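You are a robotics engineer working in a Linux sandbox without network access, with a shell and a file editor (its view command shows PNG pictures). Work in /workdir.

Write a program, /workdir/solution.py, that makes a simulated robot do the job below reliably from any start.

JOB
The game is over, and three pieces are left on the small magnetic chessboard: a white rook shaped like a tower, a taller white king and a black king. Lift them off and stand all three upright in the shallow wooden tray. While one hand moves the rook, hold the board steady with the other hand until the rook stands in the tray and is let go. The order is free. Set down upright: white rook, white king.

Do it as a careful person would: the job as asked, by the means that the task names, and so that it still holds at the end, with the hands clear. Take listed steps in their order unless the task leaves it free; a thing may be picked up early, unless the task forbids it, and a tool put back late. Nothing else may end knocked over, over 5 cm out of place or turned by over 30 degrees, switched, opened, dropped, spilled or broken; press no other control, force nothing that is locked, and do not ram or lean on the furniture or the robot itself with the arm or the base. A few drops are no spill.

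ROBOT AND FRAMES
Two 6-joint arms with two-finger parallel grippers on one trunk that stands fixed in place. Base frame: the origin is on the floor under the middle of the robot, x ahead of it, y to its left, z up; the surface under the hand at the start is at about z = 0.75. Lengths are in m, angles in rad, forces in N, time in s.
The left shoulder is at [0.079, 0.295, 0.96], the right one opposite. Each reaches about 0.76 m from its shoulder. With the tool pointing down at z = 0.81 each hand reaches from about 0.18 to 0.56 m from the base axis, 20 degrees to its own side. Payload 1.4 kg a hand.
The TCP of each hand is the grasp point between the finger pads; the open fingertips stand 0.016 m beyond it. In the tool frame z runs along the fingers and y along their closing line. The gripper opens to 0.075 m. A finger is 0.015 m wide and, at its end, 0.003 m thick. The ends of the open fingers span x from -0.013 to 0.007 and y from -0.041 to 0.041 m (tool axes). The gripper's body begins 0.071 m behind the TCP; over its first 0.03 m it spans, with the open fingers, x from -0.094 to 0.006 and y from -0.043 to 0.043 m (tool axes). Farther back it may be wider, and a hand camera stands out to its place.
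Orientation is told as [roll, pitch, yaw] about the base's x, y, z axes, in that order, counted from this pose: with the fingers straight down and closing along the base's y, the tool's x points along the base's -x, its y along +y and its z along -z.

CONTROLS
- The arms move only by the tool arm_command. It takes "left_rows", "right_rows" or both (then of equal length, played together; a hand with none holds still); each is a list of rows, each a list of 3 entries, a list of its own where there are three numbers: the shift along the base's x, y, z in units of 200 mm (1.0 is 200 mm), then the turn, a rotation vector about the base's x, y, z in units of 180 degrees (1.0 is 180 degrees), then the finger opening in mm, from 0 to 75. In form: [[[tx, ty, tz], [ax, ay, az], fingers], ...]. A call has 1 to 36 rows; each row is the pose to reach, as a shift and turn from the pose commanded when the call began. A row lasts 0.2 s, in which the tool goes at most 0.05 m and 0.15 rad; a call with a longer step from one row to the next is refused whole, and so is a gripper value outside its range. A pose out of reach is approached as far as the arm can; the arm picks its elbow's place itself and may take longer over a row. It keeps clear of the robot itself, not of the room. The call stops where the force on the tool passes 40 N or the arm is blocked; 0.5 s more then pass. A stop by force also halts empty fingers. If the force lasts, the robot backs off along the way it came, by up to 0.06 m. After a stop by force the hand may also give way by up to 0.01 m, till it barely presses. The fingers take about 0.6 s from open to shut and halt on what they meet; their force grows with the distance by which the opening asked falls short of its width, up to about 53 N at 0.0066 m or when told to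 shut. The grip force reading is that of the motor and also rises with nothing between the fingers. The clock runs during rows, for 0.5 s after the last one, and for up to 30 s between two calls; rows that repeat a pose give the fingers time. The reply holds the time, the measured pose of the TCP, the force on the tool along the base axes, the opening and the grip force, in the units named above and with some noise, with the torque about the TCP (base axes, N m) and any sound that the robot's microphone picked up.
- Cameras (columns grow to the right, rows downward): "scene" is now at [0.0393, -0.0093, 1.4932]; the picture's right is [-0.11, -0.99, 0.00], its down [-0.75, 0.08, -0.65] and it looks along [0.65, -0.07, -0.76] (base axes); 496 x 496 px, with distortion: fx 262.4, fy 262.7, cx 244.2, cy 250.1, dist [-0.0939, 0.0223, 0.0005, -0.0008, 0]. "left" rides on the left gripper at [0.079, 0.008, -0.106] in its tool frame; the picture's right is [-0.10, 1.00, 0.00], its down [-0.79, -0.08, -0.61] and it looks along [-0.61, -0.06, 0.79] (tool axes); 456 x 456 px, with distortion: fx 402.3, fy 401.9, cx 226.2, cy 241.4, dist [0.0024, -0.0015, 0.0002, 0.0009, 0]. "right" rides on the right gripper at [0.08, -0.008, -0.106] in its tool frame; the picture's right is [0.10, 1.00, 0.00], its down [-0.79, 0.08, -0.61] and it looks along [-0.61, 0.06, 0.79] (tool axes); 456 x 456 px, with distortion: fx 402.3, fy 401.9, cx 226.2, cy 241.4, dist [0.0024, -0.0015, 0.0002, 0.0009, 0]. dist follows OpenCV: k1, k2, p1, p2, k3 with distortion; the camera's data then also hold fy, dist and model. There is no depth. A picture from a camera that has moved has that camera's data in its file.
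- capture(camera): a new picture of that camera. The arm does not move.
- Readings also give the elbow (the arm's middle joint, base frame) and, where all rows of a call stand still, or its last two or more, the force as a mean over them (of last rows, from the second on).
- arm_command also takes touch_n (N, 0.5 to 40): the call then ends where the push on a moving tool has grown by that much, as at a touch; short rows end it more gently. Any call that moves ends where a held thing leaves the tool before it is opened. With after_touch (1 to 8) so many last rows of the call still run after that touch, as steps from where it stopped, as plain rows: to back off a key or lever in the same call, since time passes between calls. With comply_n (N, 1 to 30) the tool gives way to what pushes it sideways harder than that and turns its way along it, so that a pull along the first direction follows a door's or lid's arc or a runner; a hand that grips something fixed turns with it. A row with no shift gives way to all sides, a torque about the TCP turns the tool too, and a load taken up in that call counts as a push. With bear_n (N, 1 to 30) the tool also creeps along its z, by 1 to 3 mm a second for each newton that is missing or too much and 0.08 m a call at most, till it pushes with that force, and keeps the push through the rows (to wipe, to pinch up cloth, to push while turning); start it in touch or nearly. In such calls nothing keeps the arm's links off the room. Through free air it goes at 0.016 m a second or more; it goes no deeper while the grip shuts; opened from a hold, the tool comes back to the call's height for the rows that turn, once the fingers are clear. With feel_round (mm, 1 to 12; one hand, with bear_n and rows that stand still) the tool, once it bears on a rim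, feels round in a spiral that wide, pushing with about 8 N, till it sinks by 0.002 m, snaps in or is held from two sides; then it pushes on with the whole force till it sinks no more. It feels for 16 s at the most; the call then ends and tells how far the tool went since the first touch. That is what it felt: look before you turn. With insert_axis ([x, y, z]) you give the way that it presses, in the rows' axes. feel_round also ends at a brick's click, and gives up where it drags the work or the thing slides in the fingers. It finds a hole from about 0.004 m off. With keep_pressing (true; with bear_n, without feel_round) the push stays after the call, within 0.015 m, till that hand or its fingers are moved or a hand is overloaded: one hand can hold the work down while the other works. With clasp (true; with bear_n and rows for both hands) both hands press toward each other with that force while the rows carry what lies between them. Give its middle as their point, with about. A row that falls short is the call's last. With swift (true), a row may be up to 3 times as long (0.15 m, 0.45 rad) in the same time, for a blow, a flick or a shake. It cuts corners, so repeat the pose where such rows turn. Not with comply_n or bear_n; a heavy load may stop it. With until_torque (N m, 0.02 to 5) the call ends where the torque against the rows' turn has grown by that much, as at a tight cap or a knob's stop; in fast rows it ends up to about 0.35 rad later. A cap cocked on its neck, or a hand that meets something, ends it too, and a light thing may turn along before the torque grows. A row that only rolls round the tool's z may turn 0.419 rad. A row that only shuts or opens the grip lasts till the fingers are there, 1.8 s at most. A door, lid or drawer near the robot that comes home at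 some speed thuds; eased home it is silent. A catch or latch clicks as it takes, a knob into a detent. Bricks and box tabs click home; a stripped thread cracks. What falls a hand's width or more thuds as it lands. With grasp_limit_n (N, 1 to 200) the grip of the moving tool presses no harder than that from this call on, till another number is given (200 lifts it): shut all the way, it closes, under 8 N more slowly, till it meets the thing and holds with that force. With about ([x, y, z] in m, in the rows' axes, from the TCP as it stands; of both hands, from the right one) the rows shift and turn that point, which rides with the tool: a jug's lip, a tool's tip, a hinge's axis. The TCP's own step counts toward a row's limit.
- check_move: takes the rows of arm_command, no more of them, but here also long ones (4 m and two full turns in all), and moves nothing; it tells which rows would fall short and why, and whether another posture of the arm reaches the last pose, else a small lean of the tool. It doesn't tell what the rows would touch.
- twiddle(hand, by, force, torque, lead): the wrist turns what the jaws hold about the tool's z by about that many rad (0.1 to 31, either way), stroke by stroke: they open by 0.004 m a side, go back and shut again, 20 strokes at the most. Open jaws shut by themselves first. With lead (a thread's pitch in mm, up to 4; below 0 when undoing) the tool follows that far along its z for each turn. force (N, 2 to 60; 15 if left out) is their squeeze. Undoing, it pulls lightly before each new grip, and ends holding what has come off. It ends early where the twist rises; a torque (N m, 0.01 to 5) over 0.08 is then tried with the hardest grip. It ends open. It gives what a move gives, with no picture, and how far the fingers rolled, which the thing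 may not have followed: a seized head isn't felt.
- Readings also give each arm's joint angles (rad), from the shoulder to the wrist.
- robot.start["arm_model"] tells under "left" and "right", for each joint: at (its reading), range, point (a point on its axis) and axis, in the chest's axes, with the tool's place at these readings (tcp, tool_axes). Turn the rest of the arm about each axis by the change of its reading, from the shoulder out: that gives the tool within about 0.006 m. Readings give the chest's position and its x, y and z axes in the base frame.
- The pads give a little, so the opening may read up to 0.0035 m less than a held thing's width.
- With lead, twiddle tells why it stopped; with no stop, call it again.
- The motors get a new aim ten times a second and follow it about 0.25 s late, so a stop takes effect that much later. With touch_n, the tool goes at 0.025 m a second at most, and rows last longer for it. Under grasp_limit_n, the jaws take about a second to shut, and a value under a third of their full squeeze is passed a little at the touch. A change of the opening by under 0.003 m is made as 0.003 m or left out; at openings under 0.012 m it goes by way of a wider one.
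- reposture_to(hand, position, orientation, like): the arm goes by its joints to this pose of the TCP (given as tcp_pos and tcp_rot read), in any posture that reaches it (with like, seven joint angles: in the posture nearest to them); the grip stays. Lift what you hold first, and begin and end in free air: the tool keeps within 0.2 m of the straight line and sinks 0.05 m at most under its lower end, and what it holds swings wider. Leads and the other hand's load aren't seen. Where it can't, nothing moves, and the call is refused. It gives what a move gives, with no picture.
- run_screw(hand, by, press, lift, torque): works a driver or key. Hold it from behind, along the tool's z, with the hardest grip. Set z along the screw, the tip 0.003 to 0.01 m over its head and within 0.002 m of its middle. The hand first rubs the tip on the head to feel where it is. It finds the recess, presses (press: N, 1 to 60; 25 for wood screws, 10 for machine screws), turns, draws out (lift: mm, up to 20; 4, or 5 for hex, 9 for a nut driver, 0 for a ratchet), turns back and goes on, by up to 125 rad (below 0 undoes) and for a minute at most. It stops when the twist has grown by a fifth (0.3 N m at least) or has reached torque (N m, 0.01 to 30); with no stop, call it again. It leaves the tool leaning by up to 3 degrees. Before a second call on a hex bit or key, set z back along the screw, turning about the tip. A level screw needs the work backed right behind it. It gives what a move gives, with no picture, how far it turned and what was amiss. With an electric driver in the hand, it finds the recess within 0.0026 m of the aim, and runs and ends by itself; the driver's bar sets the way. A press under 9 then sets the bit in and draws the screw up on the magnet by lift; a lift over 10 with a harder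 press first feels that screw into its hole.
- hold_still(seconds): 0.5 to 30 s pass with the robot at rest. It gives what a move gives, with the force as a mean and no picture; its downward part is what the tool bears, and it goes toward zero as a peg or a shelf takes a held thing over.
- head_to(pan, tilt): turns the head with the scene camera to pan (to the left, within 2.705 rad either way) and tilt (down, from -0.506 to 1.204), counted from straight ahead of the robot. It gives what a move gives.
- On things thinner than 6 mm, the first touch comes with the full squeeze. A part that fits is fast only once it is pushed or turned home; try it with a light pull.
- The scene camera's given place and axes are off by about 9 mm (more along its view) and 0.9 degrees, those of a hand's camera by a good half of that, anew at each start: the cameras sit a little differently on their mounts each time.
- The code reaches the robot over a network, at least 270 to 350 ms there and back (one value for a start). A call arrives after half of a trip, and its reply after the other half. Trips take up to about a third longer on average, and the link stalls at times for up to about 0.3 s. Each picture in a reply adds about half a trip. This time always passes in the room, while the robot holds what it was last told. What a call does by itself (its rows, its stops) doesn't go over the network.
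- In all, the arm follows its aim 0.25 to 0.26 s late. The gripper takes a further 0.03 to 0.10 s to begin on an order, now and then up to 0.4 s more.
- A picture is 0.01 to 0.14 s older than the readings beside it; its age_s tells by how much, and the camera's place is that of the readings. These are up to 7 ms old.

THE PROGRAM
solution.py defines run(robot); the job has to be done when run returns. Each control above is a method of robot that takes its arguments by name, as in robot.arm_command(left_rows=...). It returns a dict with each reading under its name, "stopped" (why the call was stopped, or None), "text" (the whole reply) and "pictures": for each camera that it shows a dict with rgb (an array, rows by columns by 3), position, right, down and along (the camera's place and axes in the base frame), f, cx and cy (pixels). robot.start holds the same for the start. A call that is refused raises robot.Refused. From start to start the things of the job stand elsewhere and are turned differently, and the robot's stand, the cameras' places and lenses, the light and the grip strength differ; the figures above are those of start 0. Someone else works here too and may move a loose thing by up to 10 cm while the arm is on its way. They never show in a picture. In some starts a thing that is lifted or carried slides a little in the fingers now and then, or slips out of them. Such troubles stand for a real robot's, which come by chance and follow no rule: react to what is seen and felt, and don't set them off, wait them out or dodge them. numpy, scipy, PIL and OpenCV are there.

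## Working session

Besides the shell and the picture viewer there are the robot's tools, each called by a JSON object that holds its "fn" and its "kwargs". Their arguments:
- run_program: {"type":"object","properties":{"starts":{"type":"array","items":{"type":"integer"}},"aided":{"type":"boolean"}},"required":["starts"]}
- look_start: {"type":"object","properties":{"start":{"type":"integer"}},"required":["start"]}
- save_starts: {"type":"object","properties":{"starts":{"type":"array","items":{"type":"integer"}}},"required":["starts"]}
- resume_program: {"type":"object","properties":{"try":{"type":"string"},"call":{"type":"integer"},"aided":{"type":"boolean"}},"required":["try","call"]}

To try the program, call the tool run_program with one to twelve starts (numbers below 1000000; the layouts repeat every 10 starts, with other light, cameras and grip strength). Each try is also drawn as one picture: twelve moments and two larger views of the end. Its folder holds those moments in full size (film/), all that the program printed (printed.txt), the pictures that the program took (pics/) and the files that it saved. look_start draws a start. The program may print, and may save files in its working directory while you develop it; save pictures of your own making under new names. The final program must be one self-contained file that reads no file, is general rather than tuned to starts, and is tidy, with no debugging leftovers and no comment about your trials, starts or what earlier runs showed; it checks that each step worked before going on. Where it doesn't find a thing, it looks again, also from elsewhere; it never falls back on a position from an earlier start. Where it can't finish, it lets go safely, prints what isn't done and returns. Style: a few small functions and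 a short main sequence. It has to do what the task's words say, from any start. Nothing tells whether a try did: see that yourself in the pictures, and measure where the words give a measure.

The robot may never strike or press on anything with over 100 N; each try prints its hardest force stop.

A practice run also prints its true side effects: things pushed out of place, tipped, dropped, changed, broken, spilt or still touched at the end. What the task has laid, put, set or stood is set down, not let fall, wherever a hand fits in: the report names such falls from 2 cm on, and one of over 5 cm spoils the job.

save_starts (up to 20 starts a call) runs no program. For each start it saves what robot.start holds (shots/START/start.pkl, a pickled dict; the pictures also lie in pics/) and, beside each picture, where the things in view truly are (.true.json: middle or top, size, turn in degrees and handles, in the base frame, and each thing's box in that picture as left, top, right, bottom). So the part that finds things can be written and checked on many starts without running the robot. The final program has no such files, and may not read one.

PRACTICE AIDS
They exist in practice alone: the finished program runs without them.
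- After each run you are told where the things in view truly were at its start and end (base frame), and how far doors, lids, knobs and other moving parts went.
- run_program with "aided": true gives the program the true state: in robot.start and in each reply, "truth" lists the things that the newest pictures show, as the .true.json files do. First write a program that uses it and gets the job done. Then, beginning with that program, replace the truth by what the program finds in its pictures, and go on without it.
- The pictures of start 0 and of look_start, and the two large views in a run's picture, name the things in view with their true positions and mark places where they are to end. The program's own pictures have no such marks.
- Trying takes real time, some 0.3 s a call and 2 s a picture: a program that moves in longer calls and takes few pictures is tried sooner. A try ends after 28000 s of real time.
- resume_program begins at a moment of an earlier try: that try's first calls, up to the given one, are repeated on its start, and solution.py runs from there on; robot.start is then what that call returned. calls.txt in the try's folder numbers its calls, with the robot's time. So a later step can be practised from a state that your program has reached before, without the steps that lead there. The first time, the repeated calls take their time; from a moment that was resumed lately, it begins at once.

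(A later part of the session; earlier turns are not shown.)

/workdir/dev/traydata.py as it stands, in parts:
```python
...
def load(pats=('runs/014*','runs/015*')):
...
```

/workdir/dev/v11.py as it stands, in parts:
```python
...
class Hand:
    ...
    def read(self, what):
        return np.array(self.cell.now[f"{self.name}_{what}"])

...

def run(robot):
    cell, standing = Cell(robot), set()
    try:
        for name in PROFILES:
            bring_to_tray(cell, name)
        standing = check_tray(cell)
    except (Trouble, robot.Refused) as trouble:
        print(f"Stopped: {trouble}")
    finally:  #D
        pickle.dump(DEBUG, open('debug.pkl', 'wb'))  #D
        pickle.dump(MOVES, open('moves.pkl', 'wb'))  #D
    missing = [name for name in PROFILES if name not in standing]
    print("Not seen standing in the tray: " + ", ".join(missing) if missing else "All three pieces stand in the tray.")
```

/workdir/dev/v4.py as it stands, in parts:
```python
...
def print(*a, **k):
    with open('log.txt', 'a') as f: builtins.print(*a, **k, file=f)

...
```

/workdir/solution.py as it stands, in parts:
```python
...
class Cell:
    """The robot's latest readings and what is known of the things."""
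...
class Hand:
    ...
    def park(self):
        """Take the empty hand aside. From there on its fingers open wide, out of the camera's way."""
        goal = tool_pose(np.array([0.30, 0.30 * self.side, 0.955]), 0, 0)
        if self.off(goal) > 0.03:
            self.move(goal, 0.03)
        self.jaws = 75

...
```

{"fn": "run_program", "kwargs": {"starts": [520,521,522,523,524,525,526,527,528,529], "aided": false}}

```text
start 520: the program ran to its end; ended at 242 s after 96 calls; force stops 0; side effects: none; picture: runs/038_start520/film.png
truly, at the start (base frame, m): white rook middle [0.546, 0.046, 0.77], turned -98.0 degrees; folding chessboard middle [0.566, 0.1, 0.755], turned -90.0 degrees; piece tray top [0.436, -0.004, 0.754], turned 105.0 degrees; black king middle [0.592, 0.046, 0.773], turned -90.0 degrees; white king middle [0.592, 0.077, 0.773], turned -90.0 degrees; wooden piece tray middle [0.436, -0.004, 0.757], turned 105.0 degrees; far chessboard half middle [0.635, 0.1, 0.758], turned to -0.0 degrees (shut 180.0, open 0.0); clock start and pause key middle [0.465, -0.302, 0.767], slid to -0.0 (shut 0.0, open 0.002); clock plus one minute key middle [0.465, -0.326, 0.767], slid to -0.0 (shut 0.0, open 0.002); clock lever middle [0.508, -0.32, 0.8], turned to 3.5 degrees (shut -4.0, open 4.0); thin wire offcut middle [0.69, 0.014, 0.75]; chess clock middle [0.495, -0.32, 0.773], turned -90.0 degrees; carton lid middle [0.649, 0.424, 0.833], turned to -0.0 degrees (shut 0.0, open 150.0); round power plug middle [0.729, -0.004, 0.814], turned -90.0 degrees; white serial lead middle [0.587, -0.178, 0.755]; grey serial plug middle [0.656, -0.098, 0.766], turned -47.0 degrees
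truly, at the end (base frame, m): white rook middle [0.432, 0.024, 0.763], turned -114.0 degrees; folding chessboard middle [0.569, 0.1, 0.755], turned -91.0 degrees; piece tray top [0.436, -0.004, 0.754], turned 105.0 degrees; black king middle [0.438, -0.004, 0.766], turned -104.0 degrees; white king middle [0.445, -0.032, 0.766], turned -108.0 degrees; clock start and pause key middle [0.465, -0.302, 0.767], slid to -0.0 (shut 0.0, open 0.002); clock plus one minute key middle [0.465, -0.326, 0.767], slid to -0.0 (shut 0.0, open 0.002); clock lever middle [0.508, -0.32, 0.8], turned to 3.5 degrees (shut -4.0, open 4.0); clock reset key middle [0.465, -0.35, 0.767], slid to -0.0 (shut 0.0, open 0.002); chess clock middle [0.495, -0.32, 0.773], turned -90.0 degrees; white jack plug middle [0.565, -0.264, 0.754], turned 9.0 degrees; white serial lead middle [0.587, -0.178, 0.755]; carton lid middle [0.649, 0.424, 0.833], turned to -0.0 degrees (shut 0.0, open 150.0); wooden piece tray middle [0.436, -0.004, 0.757], turned 105.0 degrees; tester ping key middle [0.647, -0.284, 0.777], slid to -0.0 (shut 0.0, open 0.002); tester clear key middle [0.647, -0.326, 0.777], slid to -0.0 (shut 0.0, open 0.002)
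truly, parts that move: far chessboard half turns from 180 (shut) to 0 (open) degrees: -0 at the start, -0 to -0 on the way, -0 at the end; clock start and pause key slides from 0 (shut) to 2 (open) mm: -0 at the start, -0 to -0 on the way, -0 at the end; clock plus one minute key slides from 0 (shut) to 2 (open) mm: -0 at the start, -0 to -0 on the way, -0 at the end; clock lever turns from -4 (shut) to 4 (open) degrees: 3.5 at the start, 3.5 to 3.5 on the way, 3.5 at the end; carton lid turns from 0 (shut) to 150 (open) degrees: -0 at the start, -0 to -0 on the way, -0 at the end; clock reset key slides from 0 (shut) to 2 (open) mm: -0 at the start, -0 to -0 on the way, -0 at the end; tester ping key slides from 0 (shut) to 2 (open) mm: -0 at the start, -0 to -0 on the way, -0 at the end; tester clear key slides from 0 (shut) to 2 (open) mm: -0 at the start, -0 to -0 on the way, -0 at the end
All three pieces stand in the tray.

start 521: the program ran to its end; ended at 253 s after 99 calls; force stops 0; side effects: none; picture: runs/038_start521/film.png
truly, at the start (base frame, m): white rook middle [0.646, 0.096, 0.77], turned -98.0 degrees; folding chessboard middle [0.666, 0.15, 0.755], turned -90.0 degrees; piece tray top [0.478, -0.063, 0.754], turned -158.0 degrees; black king middle [0.692, 0.096, 0.773], turned -90.0 degrees; white king middle [0.692, 0.127, 0.773], turned -90.0 degrees; wooden piece tray middle [0.478, -0.063, 0.757], turned -158.0 degrees; clock lever middle [0.608, -0.27, 0.8], turned to 3.5 degrees (shut -4.0, open 4.0); chess clock middle [0.595, -0.27, 0.773], turned -90.0 degrees; white jack plug middle [0.665, -0.214, 0.754], turned 9.0 degrees; white serial lead middle [0.687, -0.128, 0.755]; far chessboard half middle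 [0.735, 0.15, 0.758], turned to -0.0 degrees (shut 180.0, open 0.0)
truly, at the end (base frame, m): white rook middle [0.509, -0.052, 0.763], turned -103.0 degrees; folding chessboard middle [0.67, 0.15, 0.755], turned -90.0 degrees; piece tray top [0.478, -0.063, 0.754], turned -158.0 degrees; black king middle [0.481, -0.064, 0.766], turned -129.0 degrees; white king middle [0.453, -0.075, 0.766], turned -118.0 degrees; clock reset key middle [0.565, -0.3, 0.767], slid to -0.0 (shut 0.0, open 0.002); clock plus one minute key middle [0.565, -0.276, 0.767], slid to -0.0 (shut 0.0, open 0.002); clock start and pause key middle [0.565, -0.252, 0.767], slid to -0.0 (shut 0.0, open 0.002); clock lever middle [0.608, -0.27, 0.8], turned to 3.5 degrees (shut -4.0, open 4.0); chess clock middle [0.595, -0.27, 0.773], turned -90.0 degrees; wooden piece tray middle [0.478, -0.063, 0.757], turned -158.0 degrees; kitchen scale tare button middle [0.569, -0.525, 0.769], slid to -0.0 (shut 0.0, open 0.002); white jack plug middle [0.665, -0.214, 0.754], turned 9.0 degrees; kitchen scale middle [0.655, -0.47, 0.759], turned -90.0 degrees
truly, parts that move: clock lever turns from -4 (shut) to 4 (open) degrees: 3.5 at the start, 3.5 to 3.5 on the way, 3.5 at the end; far chessboard half turns from 180 (shut) to 0 (open) degrees: -0 at the start, -0 to -0 on the way, -0 at the end; clock reset key slides from 0 (shut) to 2 (open) mm: -0 at the start, -0 to -0 on the way, -0 at the end; clock plus one minute key slides from 0 (shut) to 2 (open) mm: -0 at the start, -0 to -0 on the way, -0 at the end; clock start and pause key slides from 0 (shut) to 2 (open) mm: -0 at the start, -0 to -0 on the way, -0 at the end; carton lid turns from 0 (shut) to 150 (open) degrees: -0 at the start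, -0 to -0 on the way, -0 at the end; tester ping key slides from 0 (shut) to 2 (open) mm: -0 at the start, -0 to -0 on the way, -0 at the end; kitchen scale tare button slides from 0 (shut) to 2 (open) mm: -0 at the start, -0 to -0 on the way, -0 at the end
All three pieces stand in the tray.

start 522: the program ran to its end; ended at 238 s after 93 calls; force stops 0; side effects: none; picture: runs/038_start522/film.png
truly, at the start (base frame, m): folding chessboard middle [0.616, 0.05, 0.755], turned -90.0 degrees; piece tray top [0.49, 0.021, 0.754], turned -36.0 degrees; white king middle [0.642, 0.027, 0.773], turned -90.0 degrees; wooden piece tray middle [0.49, 0.021, 0.757], turned -36.0 degrees; clock lever middle [0.558, -0.37, 0.8], turned to 3.5 degrees (shut -4.0, open 4.0); chess clock middle [0.545, -0.37, 0.773], turned -90.0 degrees; white serial lead middle [0.637, -0.228, 0.755]; far chessboard half middle [0.685, 0.05, 0.758], turned to -0.0 degrees (shut 180.0, open 0.0); grey serial plug middle [0.706, -0.148, 0.766], turned -47.0 degrees; beige serial lead middle [0.708, -0.184, 0.754]; carton lid middle [0.699, 0.374, 0.833], turned to -0.0 degrees (shut 0.0, open 150.0); yellow gender changer middle [0.737, -0.12, 0.766], turned -47.0 degrees; white carton middle [0.699, 0.38, 0.791], turned -90.0 degrees; thin wire offcut middle [0.74, -0.036, 0.75]; serial link tester middle [0.712, -0.349, 0.763], turned -90.0 degrees
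truly, at the end (base frame, m): white rook middle [0.513, 0.005, 0.763], turned -93.0 degrees; folding chessboard middle [0.619, 0.051, 0.755], turned -91.0 degrees; piece tray top [0.49, 0.021, 0.754], turned -36.0 degrees; black king middle [0.492, 0.023, 0.766], turned -83.0 degrees; white king middle [0.467, 0.039, 0.766], turned -99.0 degrees; clock reset key middle [0.515, -0.4, 0.767], slid to -0.0 (shut 0.0, open 0.002); clock lever middle [0.558, -0.37, 0.8], turned to 3.5 degrees (shut -4.0, open 4.0); chess clock middle [0.545, -0.37, 0.773], turned -90.0 degrees; wooden piece tray middle [0.49, 0.021, 0.757], turned -36.0 degrees; white serial lead middle [0.637, -0.228, 0.755]; carton lid middle [0.699, 0.374, 0.833], turned to -0.0 degrees (shut 0.0, open 150.0); mug middle [0.56, 0.61, 0.797], turned 110.0 degrees; kitchen scale tare button middle [0.519, -0.625, 0.769], slid to -0.0 (shut 0.0, open 0.002); tester ping key middle [0.697, -0.334, 0.777], slid to -0.0 (shut 0.0, open 0.002); white carton middle [0.699, 0.38, 0.791], turned -90.0 degrees
truly, parts that move: clock lever turns from -4 (shut) to 4 (open) degrees: 3.5 at the start, 3.5 to 3.5 on the way, 3.5 at the end; far chessboard half turns from 180 (shut) to 0 (open) degrees: -0 at the start, -0 to -0 on the way, -0 at the end; carton lid turns from 0 (shut) to 150 (open) degrees: -0 at the start, -0 to -0 on the way, -0 at the end; kitchen scale tare button slides from 0 (shut) to 2 (open) mm: -0 at the start, -0 to -0 on the way, -0 at the end; clock start and pause key slides from 0 (shut) to 2 (open) mm: -0 at the start, -0 to -0 on the way, -0 at the end; clock plus one minute key slides from 0 (shut) to 2 (open) mm: -0 at the start, -0 to -0 on the way, -0 at the end; clock reset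 key slides from 0 (shut) to 2 (open) mm: -0 at the start, -0 to -0 on the way, -0 at the end; tester ping key slides from 0 (shut) to 2 (open) mm: -0 at the start, -0 to -0 on the way, -0 at the end
All three pieces stand in the tray.

start 523: the program ran to its end; ended at 247 s after 96 calls; force stops 0; side effects: none; picture: runs/038_start523/film.png
truly, at the start (base frame, m): white rook middle [0.646, -0.004, 0.77], turned -98.0 degrees; folding chessboard middle [0.666, 0.05, 0.755], turned -90.0 degrees; piece tray top [0.513, 0.01, 0.754], turned -131.0 degrees; black king middle [0.692, -0.004, 0.773], turned -90.0 degrees; white king middle [0.692, 0.027, 0.773], turned -90.0 degrees; wooden piece tray middle [0.513, 0.01, 0.757], turned -131.0 degrees; clock start and pause key middle [0.565, -0.352, 0.767], slid to -0.0 (shut 0.0, open 0.002); chess clock middle [0.595, -0.37, 0.773], turned -90.0 degrees; white serial lead middle [0.687, -0.228, 0.755]
truly, at the end (base frame, m): white rook middle [0.537, 0.036, 0.763], turned -90.0 degrees; folding chessboard middle [0.672, 0.046, 0.755], turned -91.0 degrees; piece tray top [0.513, 0.01, 0.754], turned -131.0 degrees; black king middle [0.515, 0.013, 0.766], turned -81.0 degrees; white king middle [0.496, -0.01, 0.766], turned -102.0 degrees; clock start and pause key middle [0.565, -0.352, 0.767], slid to -0.0 (shut 0.0, open 0.002); clock plus one minute key middle [0.565, -0.376, 0.767], slid to -0.0 (shut 0.0, open 0.002); clock reset key middle [0.565, -0.4, 0.767], slid to -0.0 (shut 0.0, open 0.002); clock lever middle [0.608, -0.37, 0.8], turned to 3.5 degrees (shut -4.0, open 4.0); chess clock middle [0.595, -0.37, 0.773], turned -90.0 degrees; wooden piece tray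 middle [0.513, 0.01, 0.757], turned -131.0 degrees; white serial lead middle [0.687, -0.228, 0.755]
truly, parts that move: clock start and pause key slides from 0 (shut) to 2 (open) mm: -0 at the start, -0 to -0 on the way, -0 at the end; clock lever turns from -4 (shut) to 4 (open) degrees: 3.5 at the start, 3.5 to 3.5 on the way, 3.5 at the end; far chessboard half turns from 180 (shut) to 0 (open) degrees: -0 at the start, -0 to -0 on the way, -0 at the end; carton lid turns from 0 (shut) to 150 (open) degrees: -0 at the start, -0 to -0 on the way, -0 at the end; clock plus one minute key slides from 0 (shut) to 2 (open) mm: -0 at the start, -0 to -0 on the way, -0 at the end; clock reset key slides from 0 (shut) to 2 (open) mm: -0 at the start, -0 to -0 on the way, -0 at the end
All three pieces stand in the tray.

start 524: the program ran to its end; ended at 233 s after 92 calls; force stops 0; side effects: none; picture: runs/038_start524/film.png
truly, at the start (base frame, m): white rook middle [0.496, -0.004, 0.77], turned -98.0 degrees; folding chessboard middle [0.516, 0.05, 0.755], turned -90.0 degrees; piece tray top [0.423, -0.241, 0.754], turned -13.0 degrees; black king middle [0.542, -0.004, 0.773], turned -90.0 degrees; white king middle [0.542, 0.027, 0.773], turned -90.0 degrees; wooden piece tray middle [0.423, -0.241, 0.757], turned -13.0 degrees; clock lever middle [0.458, -0.37, 0.8], turned to 3.5 degrees (shut -4.0, open 4.0); clock start and pause key middle [0.415, -0.352, 0.767], slid to -0.0 (shut 0.0, open 0.002); chess clock middle [0.445, -0.37, 0.773], turned -90.0 degrees; white serial lead middle [0.537, -0.228, 0.755]; clock plus one minute key middle [0.415, -0.376, 0.767], slid to -0.0 (shut 0.0, open 0.002); white jack plug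 middle [0.515, -0.314, 0.754], turned 9.0 degrees; beige serial lead middle [0.608, -0.184, 0.754]; grey serial plug middle [0.606, -0.148, 0.766], turned -47.0 degrees; serial link tester middle [0.612, -0.349, 0.763], turned -90.0 degrees; yellow gender changer middle [0.637, -0.12, 0.766], turned -47.0 degrees
truly, at the end (base frame, m): white rook middle [0.451, -0.246, 0.763], turned -123.0 degrees; folding chessboard middle [0.517, 0.048, 0.755], turned -91.0 degrees; piece tray top [0.423, -0.241, 0.754], turned -13.0 degrees; black king middle [0.424, -0.24, 0.766], turned -108.0 degrees; white king middle [0.393, -0.234, 0.766], turned -111.0 degrees; clock start and pause key middle [0.415, -0.352, 0.767], slid to -0.0 (shut 0.0, open 0.002); clock lever middle [0.458, -0.37, 0.8], turned to 3.5 degrees (shut -4.0, open 4.0); clock plus one minute key middle [0.415, -0.376, 0.767], slid to -0.0 (shut 0.0, open 0.002); clock reset key middle [0.415, -0.4, 0.767], slid to -0.0 (shut 0.0, open 0.002); wooden piece tray middle [0.423, -0.241, 0.757], turned -13.0 degrees; chess clock middle [0.445, -0.37, 0.773], turned -90.0 degrees; white jack plug middle [0.515, -0.314, 0.754], turned 9.0 degrees; white serial lead middle [0.537, -0.228, 0.755]; carton lid middle [0.599, 0.374, 0.833], turned to -0.0 degrees (shut 0.0, open 150.0); tester clear key middle [0.597, -0.376, 0.777], slid to -0.0 (shut 0.0, open 0.002); white carton middle [0.599, 0.38, 0.791], turned -90.0 degrees
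truly, parts that move: clock lever turns from -4 (shut) to 4 (open) degrees: 3.5 at the start, 3.5 to 3.5 on the way, 3.5 at the end; clock start and pause key slides from 0 (shut) to 2 (open) mm: -0 at the start, -0 to -0 on the way, -0 at the end; clock plus one minute key slides from 0 (shut) to 2 (open) mm: -0 at the start, -0 to -0 on the way, -0 at the end; carton lid turns from 0 (shut) to 150 (open) degrees: -0 at the start, -0 to -0 on the way, -0 at the end; far chessboard half turns from 180 (shut) to 0 (open) degrees: -0 at the start, -0 to -0 on the way, -0 at the end; clock reset key slides from 0 (shut) to 2 (open) mm: -0 at the start, -0 to -0 on the way, -0 at the end; tester ping key slides from 0 (shut) to 2 (open) mm: -0 at the start, -0 to -0 on the way, -0 at the end; tester clear key slides from 0 (shut) to 2 (open) mm: -0 at the start, -0 to -0 on the way, -0 at the end
All three pieces stand in the tray.

start 525: the program ran to its end; ended at 231 s after 92 calls; force stops 0; side effects: none; picture: runs/038_start525/film.png
truly, at the start (base frame, m): white rook middle [0.496, -0.004, 0.77], turned -98.0 degrees; folding chessboard middle [0.516, 0.05, 0.755], turned -90.0 degrees; piece tray top [0.337, -0.188, 0.754], turned -70.0 degrees; black king middle [0.542, -0.004, 0.773], turned -90.0 degrees; white king middle [0.542, 0.027, 0.773], turned -90.0 degrees; wooden piece tray middle [0.337, -0.188, 0.757], turned -70.0 degrees; clock start and pause key middle [0.415, -0.352, 0.767], slid to -0.0 (shut 0.0, open 0.002); clock lever middle [0.458, -0.37, 0.8], turned to 3.5 degrees (shut -4.0, open 4.0); clock plus one minute key middle [0.415, -0.376, 0.767], slid to -0.0 (shut 0.0, open 0.002); chess clock middle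 [0.445, -0.37, 0.773], turned -90.0 degrees; clock reset key middle [0.415, -0.4, 0.767], slid to -0.0 (shut 0.0, open 0.002); white serial lead middle [0.537, -0.228, 0.755]; white jack plug middle [0.515, -0.314, 0.754], turned 9.0 degrees; tester ping key middle [0.597, -0.334, 0.777], slid to -0.0 (shut 0.0, open 0.002); beige serial lead middle [0.608, -0.184, 0.754]; grey serial plug middle [0.606, -0.148, 0.766], turned -47.0 degrees
truly, at the end (base frame, m): white rook middle [0.327, -0.161, 0.763], turned -100.0 degrees; folding chessboard middle [0.519, 0.051, 0.755], turned -90.0 degrees; piece tray top [0.337, -0.188, 0.754], turned -70.0 degrees; black king middle [0.339, -0.188, 0.766], turned -98.0 degrees; white king middle [0.349, -0.214, 0.766], turned -105.0 degrees; clock start and pause key middle [0.415, -0.352, 0.767], slid to -0.0 (shut 0.0, open 0.002); clock lever middle [0.458, -0.37, 0.8], turned to 3.5 degrees (shut -4.0, open 4.0); clock plus one minute key middle [0.415, -0.376, 0.767], slid to -0.0 (shut 0.0, open 0.002); wooden piece tray middle [0.337, -0.188, 0.757], turned -70.0 degrees; clock reset key middle [0.415, -0.4, 0.767], slid to -0.0 (shut 0.0, open 0.002); chess clock middle [0.445, -0.37, 0.773], turned -90.0 degrees; white jack plug middle [0.515, -0.314, 0.754], turned 9.0 degrees; white serial lead middle [0.537, -0.228, 0.755]; carton lid middle [0.599, 0.374, 0.833], turned to -0.0 degrees (shut 0.0, open 150.0); white carton middle [0.599, 0.38, 0.791], turned -90.0 degrees; serial link tester middle [0.612, -0.349, 0.763], turned -90.0 degrees
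truly, parts that move: clock start and pause key slides from 0 (shut) to 2 (open) mm: -0 at the start, -0 to -0 on the way, -0 at the end; clock lever turns from -4 (shut) to 4 (open) degrees: 3.5 at the start, 3.5 to 3.5 on the way, 3.5 at the end; clock plus one minute key slides from 0 (shut) to 2 (open) mm: -0 at the start, -0 to -0 on the way, -0 at the end; clock reset key slides from 0 (shut) to 2 (open) mm: -0 at the start, -0 to -0 on the way, -0 at the end; tester ping key slides from 0 (shut) to 2 (open) mm: -0 at the start, -0 to -0 on the way, -0 at the end; carton lid turns from 0 (shut) to 150 (open) degrees: -0 at the start, -0 to -0 on the way, -0 at the end; far chessboard half turns from 180 (shut) to 0 (open) degrees: -0 at the start, -0 to -0 on the way, -0 at the end; tester clear key slides from 0 (shut) to 2 (open) mm: -0 at the start, -0 to -0 on the way, -0 at the end
All three pieces stand in the tray.

start 526: the program ran to its end; ended at 239 s after 96 calls; force stops 0; side effects: none; picture: runs/038_start526/film.png
truly, at the start (base frame, m): folding chessboard middle [0.566, 0.1, 0.755], turned -90.0 degrees; piece tray top [0.349, -0.046, 0.754], turned -162.0 degrees; black king middle [0.592, 0.046, 0.773], turned -90.0 degrees; white king middle [0.592, 0.077, 0.773], turned -90.0 degrees; wooden piece tray middle [0.349, -0.046, 0.757], turned -162.0 degrees; clock start and pause key middle [0.465, -0.302, 0.767], slid to -0.0 (shut 0.0, open 0.002); far chessboard half middle [0.635, 0.1, 0.758], turned to -0.0 degrees (shut 180.0, open 0.0); clock lever middle [0.508, -0.32, 0.8], turned to 3.5 degrees (shut -4.0, open 4.0); clock plus one minute key middle [0.465, -0.326, 0.767], slid to -0.0 (shut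 0.0, open 0.002); chess clock middle [0.495, -0.32, 0.773], turned -90.0 degrees; white serial lead middle [0.587, -0.178, 0.755]; thin wire offcut middle [0.69, 0.014, 0.75]; carton lid middle [0.649, 0.424, 0.833], turned to -0.0 degrees (shut 0.0, open 150.0); beige serial lead middle [0.658, -0.134, 0.754]; grey serial plug middle [0.656, -0.098, 0.766], turned -47.0 degrees; round power plug middle [0.729, -0.004, 0.814], turned -90.0 degrees
truly, at the end (base frame, m): white rook middle [0.376, -0.037, 0.763], turned -96.0 degrees; folding chessboard middle [0.568, 0.094, 0.755], turned -91.0 degrees; piece tray top [0.349, -0.046, 0.754], turned -161.0 degrees; black king middle [0.349, -0.047, 0.766], turned -116.0 degrees; white king middle [0.322, -0.056, 0.766], turned -122.0 degrees; clock start and pause key middle [0.465, -0.302, 0.767], slid to -0.0 (shut 0.0, open 0.002); clock plus one minute key middle [0.465, -0.326, 0.767], slid to -0.0 (shut 0.0, open 0.002); clock reset key middle [0.465, -0.35, 0.767], slid to -0.0 (shut 0.0, open 0.002); clock lever middle [0.508, -0.32, 0.8], turned to 3.5 degrees (shut -4.0, open 4.0); chess clock middle [0.495, -0.32, 0.773], turned -90.0 degrees; wooden piece tray middle [0.349, -0.046, 0.757], turned -161.0 degrees; white jack plug middle [0.565, -0.264, 0.754], turned 9.0 degrees; white serial lead middle [0.587, -0.178, 0.755]; carton lid middle [0.649, 0.424, 0.833], turned to -0.0 degrees (shut 0.0, open 150.0); tester ping key middle [0.647, -0.284, 0.777], slid to -0.0 (shut 0.0, open 0.002); tester clear key middle [0.647, -0.326, 0.777], slid to -0.0 (shut 0.0, open 0.002)
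truly, parts that move: clock start and pause key slides from 0 (shut) to 2 (open) mm: -0 at the start, -0 to -0 on the way, -0 at the end; far chessboard half turns from 180 (shut) to 0 (open) degrees: -0 at the start, -0 to -0 on the way, -0 at the end; clock lever turns from -4 (shut) to 4 (open) degrees: 3.5 at the start, 3.5 to 3.5 on the way, 3.5 at the end; clock plus one minute key slides from 0 (shut) to 2 (open) mm: -0 at the start, -0 to -0 on the way, -0 at the end; carton lid turns from 0 (shut) to 150 (open) degrees: -0 at the start, -0 to -0 on the way, -0 at the end; clock reset key slides from 0 (shut) to 2 (open) mm: -0 at the start, -0 to -0 on the way, -0 at the end; tester ping key slides from 0 (shut) to 2 (open) mm: -0 at the start, -0 to -0 on the way, -0 at the end; tester clear key slides from 0 (shut) to 2 (open) mm: -0 at the start, -0 to -0 on the way, -0 at the end
All three pieces stand in the tray.

start 527: the program ran to its end; ended at 219 s after 94 calls; force stops 0; side effects: none; picture: runs/038_start527/film.png
truly, at the start (base frame, m): white rook middle [0.496, 0.096, 0.77], turned -98.0 degrees; folding chessboard middle [0.516, 0.15, 0.755], turned -90.0 degrees; piece tray top [0.326, -0.02, 0.754], turned -95.0 degrees; black king middle [0.542, 0.096, 0.773], turned -90.0 degrees; white king middle [0.542, 0.127, 0.773], turned -90.0 degrees; wooden piece tray middle [0.326, -0.02, 0.757], turned -95.0 degrees; clock start and pause key middle [0.415, -0.252, 0.767], slid to -0.0 (shut 0.0, open 0.002); clock lever middle [0.458, -0.27, 0.8], turned to 3.5 degrees (shut -4.0, open 4.0); chess clock middle [0.445, -0.27, 0.773], turned -90.0 degrees; white serial lead middle [0.537, -0.128, 0.755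]; far chessboard half middle [0.585, 0.15, 0.758], turned to -0.0 degrees (shut 180.0, open 0.0); white jack plug middle [0.515, -0.214, 0.754], turned 9.0 degrees; grey serial plug middle [0.606, -0.048, 0.766], turned -47.0 degrees; beige serial lead middle [0.608, -0.084, 0.754]; carton lid middle [0.599, 0.474, 0.833], turned to -0.0 degrees (shut 0.0, open 150.0); yellow gender changer middle [0.637, -0.02, 0.766], turned -47.0 degrees
truly, at the end (base frame, m): white rook middle [0.327, 0.008, 0.763], turned -90.0 degrees; folding chessboard middle [0.518, 0.149, 0.755], turned -91.0 degrees; piece tray top [0.326, -0.02, 0.754], turned -95.0 degrees; black king middle [0.329, -0.023, 0.766], turned -151.0 degrees; white king middle [0.323, -0.048, 0.766], turned -158.0 degrees; wooden piece tray middle [0.326, -0.02, 0.757], turned -95.0 degrees; clock lever middle [0.458, -0.27, 0.8], turned to 3.5 degrees (shut -4.0, open 4.0); clock reset key middle [0.415, -0.3, 0.767], slid to -0.0 (shut 0.0, open 0.002); clock plus one minute key middle [0.415, -0.276, 0.767], slid to -0.0 (shut 0.0, open 0.002); clock start and pause key middle [0.415, -0.252, 0.767], slid to -0.0 (shut 0.0, open 0.002); white serial lead middle [0.537, -0.128, 0.755]; chess clock middle [0.445, -0.27, 0.773], turned -90.0 degrees; beige serial lead middle [0.608, -0.084, 0.754]; grey serial plug middle [0.606, -0.048, 0.766], turned -47.0 degrees; yellow gender changer middle [0.637, -0.02, 0.766], turned -47.0 degrees; kitchen scale tare button middle [0.419, -0.525, 0.769], slid to -0.0 (shut 0.0, open 0.002)
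truly, parts that move: clock start and pause key slides from 0 (shut) to 2 (open) mm: -0 at the start, -0 to -0 on the way, -0 at the end; clock lever turns from -4 (shut) to 4 (open) degrees: 3.5 at the start, 3.5 to 3.5 on the way, 3.5 at the end; far chessboard half turns from 180 (shut) to 0 (open) degrees: -0 at the start, -0 to -0 on the way, -0 at the end; carton lid turns from 0 (shut) to 150 (open) degrees: -0 at the start, -0 to -0 on the way, -0 at the end; clock reset key slides from 0 (shut) to 2 (open) mm: -0 at the start, -0 to -0 on the way, -0 at the end; clock plus one minute key slides from 0 (shut) to 2 (open) mm: -0 at the start, -0 to -0 on the way, -0 at the end; tester clear key slides from 0 (shut) to 2 (open) mm: -0 at the start, -0 to -0 on the way, -0 at the end; tester ping key slides from 0 (shut) to 2 (open) mm: -0 at the start, -0 to -0 on the way, -0 at the end
Stopped: row 11 steps farther than a row can; nothing moved
Not seen standing in the tray: white rook, black king, white king

start 528: the program ran to its end; ended at 232 s after 93 calls; force stops 0; side effects: none; picture: runs/038_start528/film.png
truly, at the start (base frame, m): white rook middle [0.496, 0.046, 0.77], turned -98.0 degrees; folding chessboard middle [0.516, 0.1, 0.755], turned -90.0 degrees; piece tray top [0.343, -0.052, 0.754], turned -71.0 degrees; white king middle [0.542, 0.077, 0.773], turned -90.0 degrees; wooden piece tray middle [0.343, -0.052, 0.757], turned -71.0 degrees; clock start and pause key middle [0.415, -0.302, 0.767], slid to -0.0 (shut 0.0, open 0.002); clock lever middle [0.458, -0.32, 0.8], turned to 3.5 degrees (shut -4.0, open 4.0); clock plus one minute key middle [0.415, -0.326, 0.767], slid to -0.0 (shut 0.0, open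 0.002); chess clock middle [0.445, -0.32, 0.773], turned -90.0 degrees; white serial lead middle [0.537, -0.178, 0.755]; beige serial lead middle [0.608, -0.134, 0.754]; grey serial plug middle [0.606, -0.098, 0.766], turned -47.0 degrees; yellow gender changer middle [0.637, -0.07, 0.766], turned -47.0 degrees; serial link tester middle [0.612, -0.299, 0.763], turned -90.0 degrees; far chessboard half middle [0.585, 0.1, 0.758], turned to -0.0 degrees (shut 180.0, open 0.0); carton lid middle [0.599, 0.424, 0.833], turned to -0.0 degrees (shut 0.0, open 150.0)
truly, at the end (base frame, m): white rook middle [0.335, -0.024, 0.763], turned -94.0 degrees; folding chessboard middle [0.519, 0.098, 0.755], turned -90.0 degrees; piece tray top [0.343, -0.052, 0.754], turned -71.0 degrees; black king middle [0.346, -0.051, 0.766], turned -85.0 degrees; white king middle [0.356, -0.083, 0.766], turned -121.0 degrees; clock lever middle [0.458, -0.32, 0.8], turned to 3.5 degrees (shut -4.0, open 4.0); clock start and pause key middle [0.415, -0.302, 0.767], slid to -0.0 (shut 0.0, open 0.002); clock plus one minute key middle [0.415, -0.326, 0.767], slid to -0.0 (shut 0.0, open 0.002); clock reset key middle [0.415, -0.35, 0.767], slid to -0.0 (shut 0.0, open 0.002); chess clock middle [0.445, -0.32, 0.773], turned -90.0 degrees; white jack plug middle [0.515, -0.264, 0.754], turned 9.0 degrees; wooden piece tray middle [0.343, -0.052, 0.757], turned -71.0 degrees; white serial lead middle [0.537, -0.178, 0.755]; carton lid middle [0.599, 0.424, 0.833], turned to -0.0 degrees (shut 0.0, open 150.0); tester ping key middle [0.597, -0.284, 0.777], slid to -0.0 (shut 0.0, open 0.002); tester clear key middle [0.597, -0.326, 0.777], slid to -0.0 (shut 0.0, open 0.002)
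truly, parts that move: clock start and pause key slides from 0 (shut) to 2 (open) mm: -0 at the start, -0 to -0 on the way, -0 at the end; clock lever turns from -4 (shut) to 4 (open) degrees: 3.5 at the start, 3.5 to 3.5 on the way, 3.5 at the end; clock plus one minute key slides from 0 (shut) to 2 (open) mm: -0 at the start, -0 to -0 on the way, -0 at the end; far chessboard half turns from 180 (shut) to 0 (open) degrees: -0 at the start, -0 to -0 on the way, -0 at the end; carton lid turns from 0 (shut) to 150 (open) degrees: -0 at the start, -0 to -0 on the way, -0 at the end; clock reset key slides from 0 (shut) to 2 (open) mm: -0 at the start, -0 to -0 on the way, -0 at the end; tester ping key slides from 0 (shut) to 2 (open) mm: -0 at the start, -0 to -0 on the way, -0 at the end; tester clear key slides from 0 (shut) to 2 (open) mm: -0 at the start, -0 to -0 on the way, -0 at the end
All three pieces stand in the tray.

start 529: the program ran to its end; ended at 240 s after 95 calls; force stops 0; side effects: none; picture: runs/038_start529/film.png
truly, at the start (base frame, m): white rook middle [0.596, -0.004, 0.77], turned -98.0 degrees; folding chessboard middle [0.616, 0.05, 0.755], turned -90.0 degrees; piece tray top [0.442, -0.038, 0.754], turned 128.0 degrees; black king middle [0.642, -0.004, 0.773], turned -90.0 degrees; white king middle [0.642, 0.027, 0.773], turned -90.0 degrees; wooden piece tray middle [0.442, -0.038, 0.757], turned 128.0 degrees; clock lever middle [0.558, -0.37, 0.8], turned to 3.5 degrees (shut -4.0, open 4.0); chess clock middle [0.545, -0.37, 0.773], turned -90.0 degrees; white serial lead middle [0.637, -0.228, 0.755]; far chessboard half middle [0.685, 0.05, 0.758], turned to -0.0 degrees (shut 180.0, open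 0.0)
truly, at the end (base frame, m): white rook middle [0.46, -0.063, 0.763], turned -97.0 degrees; folding chessboard middle [0.62, 0.049, 0.755], turned -91.0 degrees; piece tray top [0.442, -0.038, 0.754], turned 128.0 degrees; black king middle [0.443, -0.039, 0.766], turned -81.0 degrees; white king middle [0.422, -0.011, 0.766], turned -106.0 degrees; clock reset key middle [0.515, -0.4, 0.767], slid to -0.0 (shut 0.0, open 0.002); clock lever middle [0.558, -0.37, 0.8], turned to 3.5 degrees (shut -4.0, open 4.0); chess clock middle [0.545, -0.37, 0.773], turned -90.0 degrees; wooden piece tray middle [0.442, -0.038, 0.757], turned 128.0 degrees; white jack plug middle [0.615, -0.314, 0.754], turned 9.0 degrees; white serial lead middle [0.637, -0.228, 0.755]; carton lid middle [0.699, 0.374, 0.833], turned to -0.0 degrees (shut 0.0, open 150.0); mug middle [0.56, 0.61, 0.797], turned 110.0 degrees; tester ping key middle [0.697, -0.334, 0.777], slid to -0.0 (shut 0.0, open 0.002); tester clear key middle [0.697, -0.376, 0.777], slid to -0.0 (shut 0.0, open 0.002); white carton middle [0.699, 0.38, 0.791], turned -90.0 degrees
truly, parts that move: clock lever turns from -4 (shut) to 4 (open) degrees: 3.5 at the start, 3.5 to 3.5 on the way, 3.5 at the end; far chessboard half turns from 180 (shut) to 0 (open) degrees: -0 at the start, -0 to -0 on the way, -0 at the end; carton lid turns from 0 (shut) to 150 (open) degrees: -0 at the start, -0 to -0 on the way, -0 at the end; clock start and pause key slides from 0 (shut) to 2 (open) mm: -0 at the start, -0 to -0 on the way, -0 at the end; clock plus one minute key slides from 0 (shut) to 2 (open) mm: -0 at the start, -0 to -0 on the way, -0 at the end; clock reset key slides from 0 (shut) to 2 (open) mm: -0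 at the start, -0 to -0 on the way, -0 at the end; tester ping key slides from 0 (shut) to 2 (open) mm: -0 at the start, -0 to -0 on the way, -0 at the end; tester clear key slides from 0 (shut) to 2 (open) mm: -0 at the start, -0 to -0 on the way, -0 at the end
All three pieces stand in the tray.
```

```bash
cd /workdir; cat runs/038_start527/printed.txt; tail -22 runs/038_start527/calls.txt | cut -c1-260; ls runs/038_start527 runs/038_start527/film
```

```text
Stopped: row 11 steps farther than a row can; nothing moved
Not seen standing in the tray: white rook, black king, white king
72 175.1 s arm_command
73 175.5 s capture
74 178.7 s arm_command
75 179.0 s capture
76 182.2 s arm_command
77 185.3 s arm_command
78 188.6 s arm_command
79 188.9 s check_move
80 189.2 s check_move
81 189.6 s check_move
82 189.9 s check_move
83 195.7 s arm_command
84 196.1 s capture
85 200.8 s arm_command
86 201.1 s capture
87 204.8 s arm_command
88 207.7 s arm_command
89 209.7 s arm_command
90 211.7 s arm_command
91 213.4 s arm_command
92 216.8 s arm_command
93 217.1 s capture
runs/038_start527:
calls.txt
film
film.png
pics
printed.txt
solution.py

runs/038_start527/film:
00_0s.png
01_14s.png
02_29s.png
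03_49s.png
04_67s.png
05_87s.png
06_99s.png
07_120s.png
08_139s.png
09_166s.png
10_185s.png
11_219s.png
```

View /workdir/runs/038_start527/film.png

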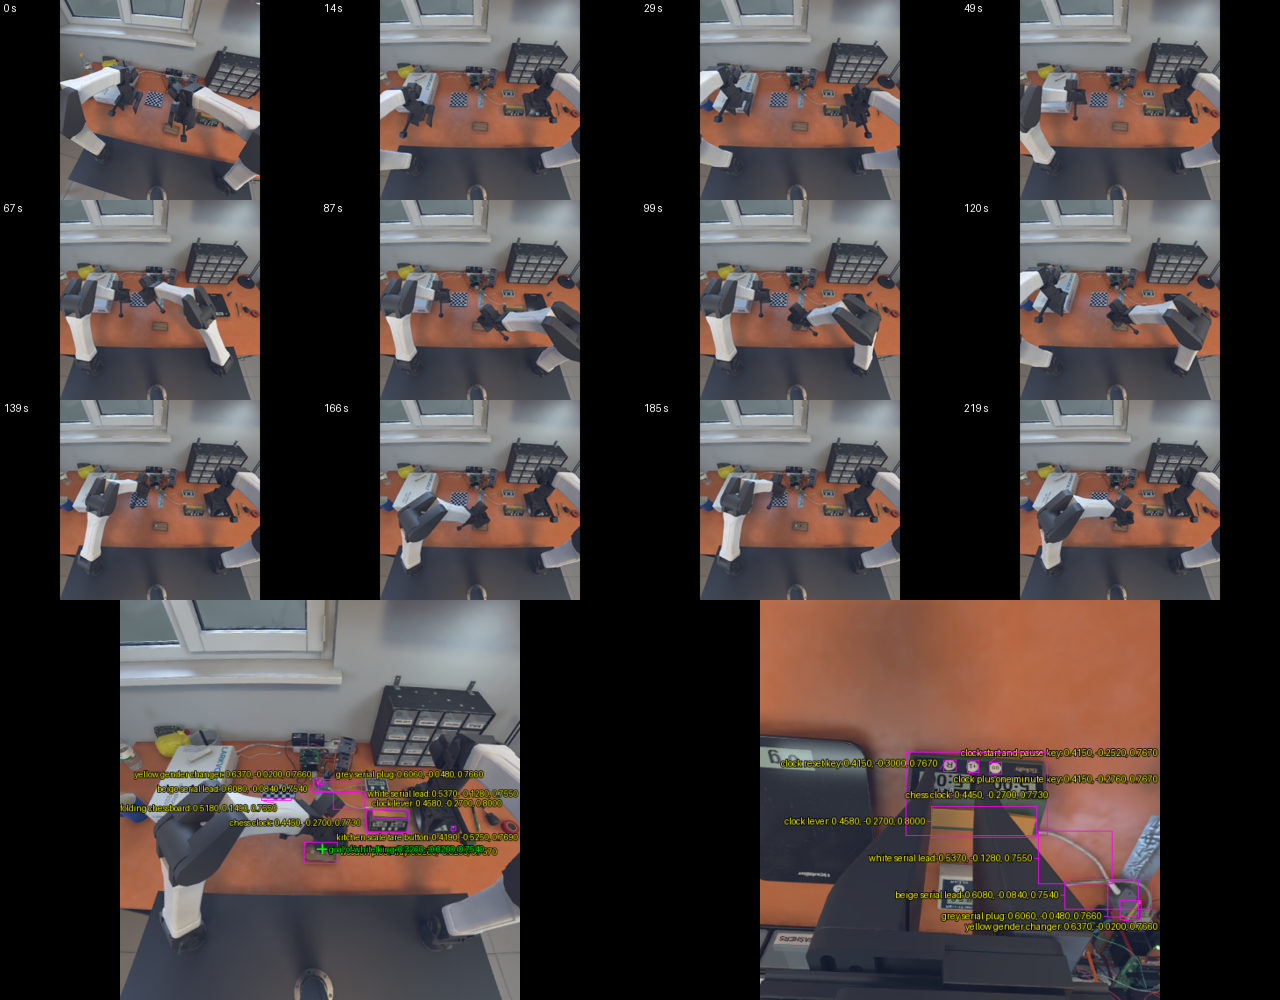

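```bash
cd /workdir; cp solution.py dev/final_038.py; python3 - <<'E'
s=open('dev/final_038.py').read()
i=s.index('def run(robot):')
s=s[:i]+'''def run(robot):
    import pickle
    np.set_printoptions(precision=3, suppress=True, linewidth=160)
    st = robot.start
    print(list(st.keys()))
    pickle.dump({k: v for k, v in st.items()}, open("state527.pkl", "wb"))
    print(st["left_joint angles"], st["left_tcp_pos"], st["left_tcp_rot"])
'''
open('solution.py','w').write(s)
E
grep -n "def move" -A 28 dev/v11.py
```

```text
72:def moved(T, shift, turn=(0, 0, 0)):
73-    out = frame(turn=turn) @ T
74-    out[:3, 3] = T[:3, 3] + shift
75-    return out
76-
77-
78-def tool_pose(point, yaw, tilt, lean=0.0, at=TIP):
79-    """The tool's pose with its spot `at` on point and its fingers tilted from straight down toward yaw."""
80-    T = frame(turn=yaw * UP) @ frame(turn=(lean, 0, 0)) @ frame(turn=(0, np.pi - tilt, 0))
81-    T[:3, 3] = point - T[:3, :3] @ at
82-    return T
83-
84-
85-def heading(vector):
86-    return np.arctan2(vector[1], vector[0])
87-
88-
89-def toward(yaw):
90-    return np.array([np.cos(yaw), np.sin(yaw), 0])
91-
92-
93-def unit(vectors):
94-    return vectors / norm(vectors, axis=-1, keepdims=True)
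95-
96-
97-def grid(centre, half, step):
98-    d = np.arange(-half, half + step / 2, step)
99-    return np.asarray(centre) + np.stack(np.meshgrid(d, d, 0, indexing="ij"), -1).reshape(-1, 3)
100-
--
570:    def move(self, goal, pace=0.025):
571-        """Go to goal, rising early and sinking late, with each joint's aim ahead of it by its play."""
572-        path = [self.angles()]
573-        start = self.forward(path[0])[0]
574-        way = between(self.read_pose(), goal @ inv(self.fix))
575-        parts = np.linspace(0, 1, 21)[1:, None]
576-        shifts = parts * way[:3] + parts * (1 - parts) * min(abs(way[2]), norm(way[:2])) * UP
577-        for shift, turn in zip(shifts, parts * way[3:]):
578-            q = self.inverse(moved(start, shift, turn), path[-1], 0.3)
579-            if q is not None:
580-                path.append(q)
581-        if q is None or len(path) < 12:
582-            raise Trouble(f"the {self.name} hand cannot reach there")
583-        strides = norm(np.diff([self.forward(q)[0][:3, 3] for q in path], axis=0), axis=1)
584-        rows = np.maximum(abs(np.diff(path, axis=0)).max(1) / min(0.08, 6 * pace), strides / pace + 1e-6)
585-        rows = np.r_[0, rows.cumsum()]
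586-        t = np.linspace(0, 1, min(int(rows[-1]) + 3, 32))
587-        eased = rows[-1] * (0.3 * t + 0.7 * t ** 2 * (3 - 2 * t))
588-        path = np.column_stack([np.interp(eased, rows, joint) for joint in np.transpose(path)])
589-        lead, aims = np.zeros(6), []
590-        for q, ahead in zip(path, path[1:]):
591-            lead = np.where(abs(ahead - q) * len(path) > 1.5e-3, np.sign(ahead - q) * PLAY, lead)
592-            aims += [ahead + lead] if aims else [q + lead, ahead + lead]
593-        self.follow(aims + [aims[-1], aims[-1], path[-1]], 0.7)
594-        miss, now = between(self.pose(), goal), self.cell.now  #D
595-        MOVES.append(dict(hand=self.name, q0=path[0], q=path[-1], got=self.angles(), lead=lead, miss=miss, way=way))  #D
596-        log(f"  t={now['time_s']} {self.name} move", mm(way[:3]), 'miss', mm(miss[:3]), 'F', now[self.name + '_contact_force'], 'op', now[self.name + '_opening'], *[l for l in now['text'].split('\n') if not l.startswith(('left_', 'right_', 'chest', 'head', 'time', 'left joints', 'right joints'))])  #D
597-
598-    def confirm(self, goal, within):
```

{"fn": "resume_program", "kwargs": {"try": "038_start527", "call": 93}}

```text
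start 527: the program ran to its end; ended at 217 s after 0 calls; force stops 0; side effects: none; picture: runs/039_start527/film.png
truly, at the start (base frame, m): white rook middle [0.496, 0.096, 0.77], turned -98.0 degrees; folding chessboard middle [0.516, 0.15, 0.755], turned -90.0 degrees; piece tray top [0.326, -0.02, 0.754], turned -95.0 degrees; black king middle [0.542, 0.096, 0.773], turned -90.0 degrees; white king middle [0.542, 0.127, 0.773], turned -90.0 degrees; wooden piece tray middle [0.326, -0.02, 0.757], turned -95.0 degrees; clock start and pause key middle [0.415, -0.252, 0.767], slid to -0.0 (shut 0.0, open 0.002); clock lever middle [0.458, -0.27, 0.8], turned to 3.5 degrees (shut -4.0, open 4.0); chess clock middle [0.445, -0.27, 0.773], turned -90.0 degrees; white serial lead middle [0.537, -0.128, 0.755]; far chessboard half middle [0.585, 0.15, 0.758], turned to -0.0 degrees (shut 180.0, open 0.0); white jack plug middle [0.515, -0.214, 0.754], turned 9.0 degrees; grey serial plug middle [0.606, -0.048, 0.766], turned -47.0 degrees; beige serial lead middle [0.608, -0.084, 0.754]; carton lid middle [0.599, 0.474, 0.833], turned to -0.0 degrees (shut 0.0, open 150.0); yellow gender changer middle [0.637, -0.02, 0.766], turned -47.0 degrees
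truly, at the end (base frame, m): white rook middle [0.327, 0.008, 0.763], turned -90.0 degrees; folding chessboard middle [0.518, 0.149, 0.755], turned -91.0 degrees; piece tray top [0.326, -0.02, 0.754], turned -95.0 degrees; black king middle [0.329, -0.023, 0.766], turned -151.0 degrees; white king middle [0.323, -0.048, 0.766], turned -158.0 degrees; wooden piece tray middle [0.326, -0.02, 0.757], turned -95.0 degrees; clock lever middle [0.458, -0.27, 0.8], turned to 3.5 degrees (shut -4.0, open 4.0); clock reset key middle [0.415, -0.3, 0.767], slid to -0.0 (shut 0.0, open 0.002); clock plus one minute key middle [0.415, -0.276, 0.767], slid to -0.0 (shut 0.0, open 0.002); clock start and pause key middle [0.415, -0.252, 0.767], slid to -0.0 (shut 0.0, open 0.002); white serial lead middle [0.537, -0.128, 0.755]; chess clock middle [0.445, -0.27, 0.773], turned -90.0 degrees; beige serial lead middle [0.608, -0.084, 0.754]; grey serial plug middle [0.606, -0.048, 0.766], turned -47.0 degrees; yellow gender changer middle [0.637, -0.02, 0.766], turned -47.0 degrees; kitchen scale tare button middle [0.419, -0.525, 0.769], slid to -0.0 (shut 0.0, open 0.002)
truly, parts that move: clock start and pause key slides from 0 (shut) to 2 (open) mm: -0 at the start, -0 to -0 on the way, -0 at the end; clock lever turns from -4 (shut) to 4 (open) degrees: 3.5 at the start, 3.5 to 3.5 on the way, 3.5 at the end; far chessboard half turns from 180 (shut) to 0 (open) degrees: -0 at the start, -0 to -0 on the way, -0 at the end; carton lid turns from 0 (shut) to 150 (open) degrees: -0 at the start, -0 to -0 on the way, -0 at the end; clock reset key slides from 0 (shut) to 2 (open) mm: -0 at the start, -0 to -0 on the way, -0 at the end; clock plus one minute key slides from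 0 (shut) to 2 (open) mm: -0 at the start, -0 to -0 on the way, -0 at the end; kitchen scale tare button slides from 0 (shut) to 2 (open) mm: -0 at the start, -0 to -0 on the way, -0 at the end
['stopped', 'text', 'time_s', 'left_tcp_pos', 'left_tcp_rot', 'left_contact_force', 'left_moment', 'left_opening', 'left_finger_force', 'left_joint angles', 'left_elbow', 'right_tcp_pos', 'right_tcp_rot', 'right_contact_force', 'right_moment', 'right_opening', 'right_finger_force', 'right_joint angles', 'right_elbow', 'chest position', 'chest axes', 'head pan, tilt', 'taken', 'pictures', 'arm_model']
[0.852, 0.536, 0.0, 1.859, 0.335, 1.269, -0.618] [0.3237, -0.0393, 0.8131] [0.012, -0.506, -1.536]
```

```bash
cd /workdir; cp dev/final_038.py solution.py; ls runs/039_start527; cat > dev/t527.py <<'E'
import pickle, sys, importlib.util, numpy as np
np.set_printoptions(precision=3, suppress=True, linewidth=160)
spec=importlib.util.spec_from_file_location('s',sys.argv[1]); S=importlib.util.module_from_spec(spec); spec.loader.exec_module(S)
st=pickle.load(open('runs/039_start527/state527.pkl','rb'))
print(st['pictures'].keys())
import glob
base=pickle.load(open(sorted(glob.glob('shots/*/start.pkl'))[0],'rb'))
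st['pictures']=base['pictures']
class R:
    start=st
    def arm_command(self,**k):
        rows=k['left_rows']; P=np.array([r[0] for r in rows])*0.2; A=np.array([r[1] for r in rows])*np.pi
        P=np.r_[[[0,0,0]],P]; A=np.r_[[[0,0,0]],A]
        rot=S.Rotation.from_rotvec(A)
        print(len(rows),'rows; shift',np.linalg.norm(np.diff(P,axis=0),axis=1)); print('turn',(rot[1:]*rot[:-1].inv()).magnitude()); print('rotvec diff',np.linalg.norm(np.diff(A,axis=0),axis=1))
        return st
c=S.Cell(R()); c.hands[0].park()
E
python3 dev/t527.py solution.py
```

```text
calls.txt
film
film.png
pics
printed.txt
solution.py
state527.pkl
dict_keys(['left'])
20 rows; shift [0.005 0.011 0.017 0.023 0.027 0.029 0.03  0.031 0.033 0.034 0.034 0.03  0.025 0.022 0.018 0.013 0.009 0.    0.    0.002]
turn [0.011 0.038 0.059 0.082 0.098 0.109 0.118 0.121 0.135 0.146 0.15  0.134 0.117 0.114 0.083 0.063 0.041 0.    0.    0.019]
rotvec diff [0.011 0.038 0.059 0.082 0.098 0.109 0.118 0.121 0.135 0.146 0.15  0.134 0.117 0.114 0.083 0.063 0.041 0.    0.    0.02 ]
```

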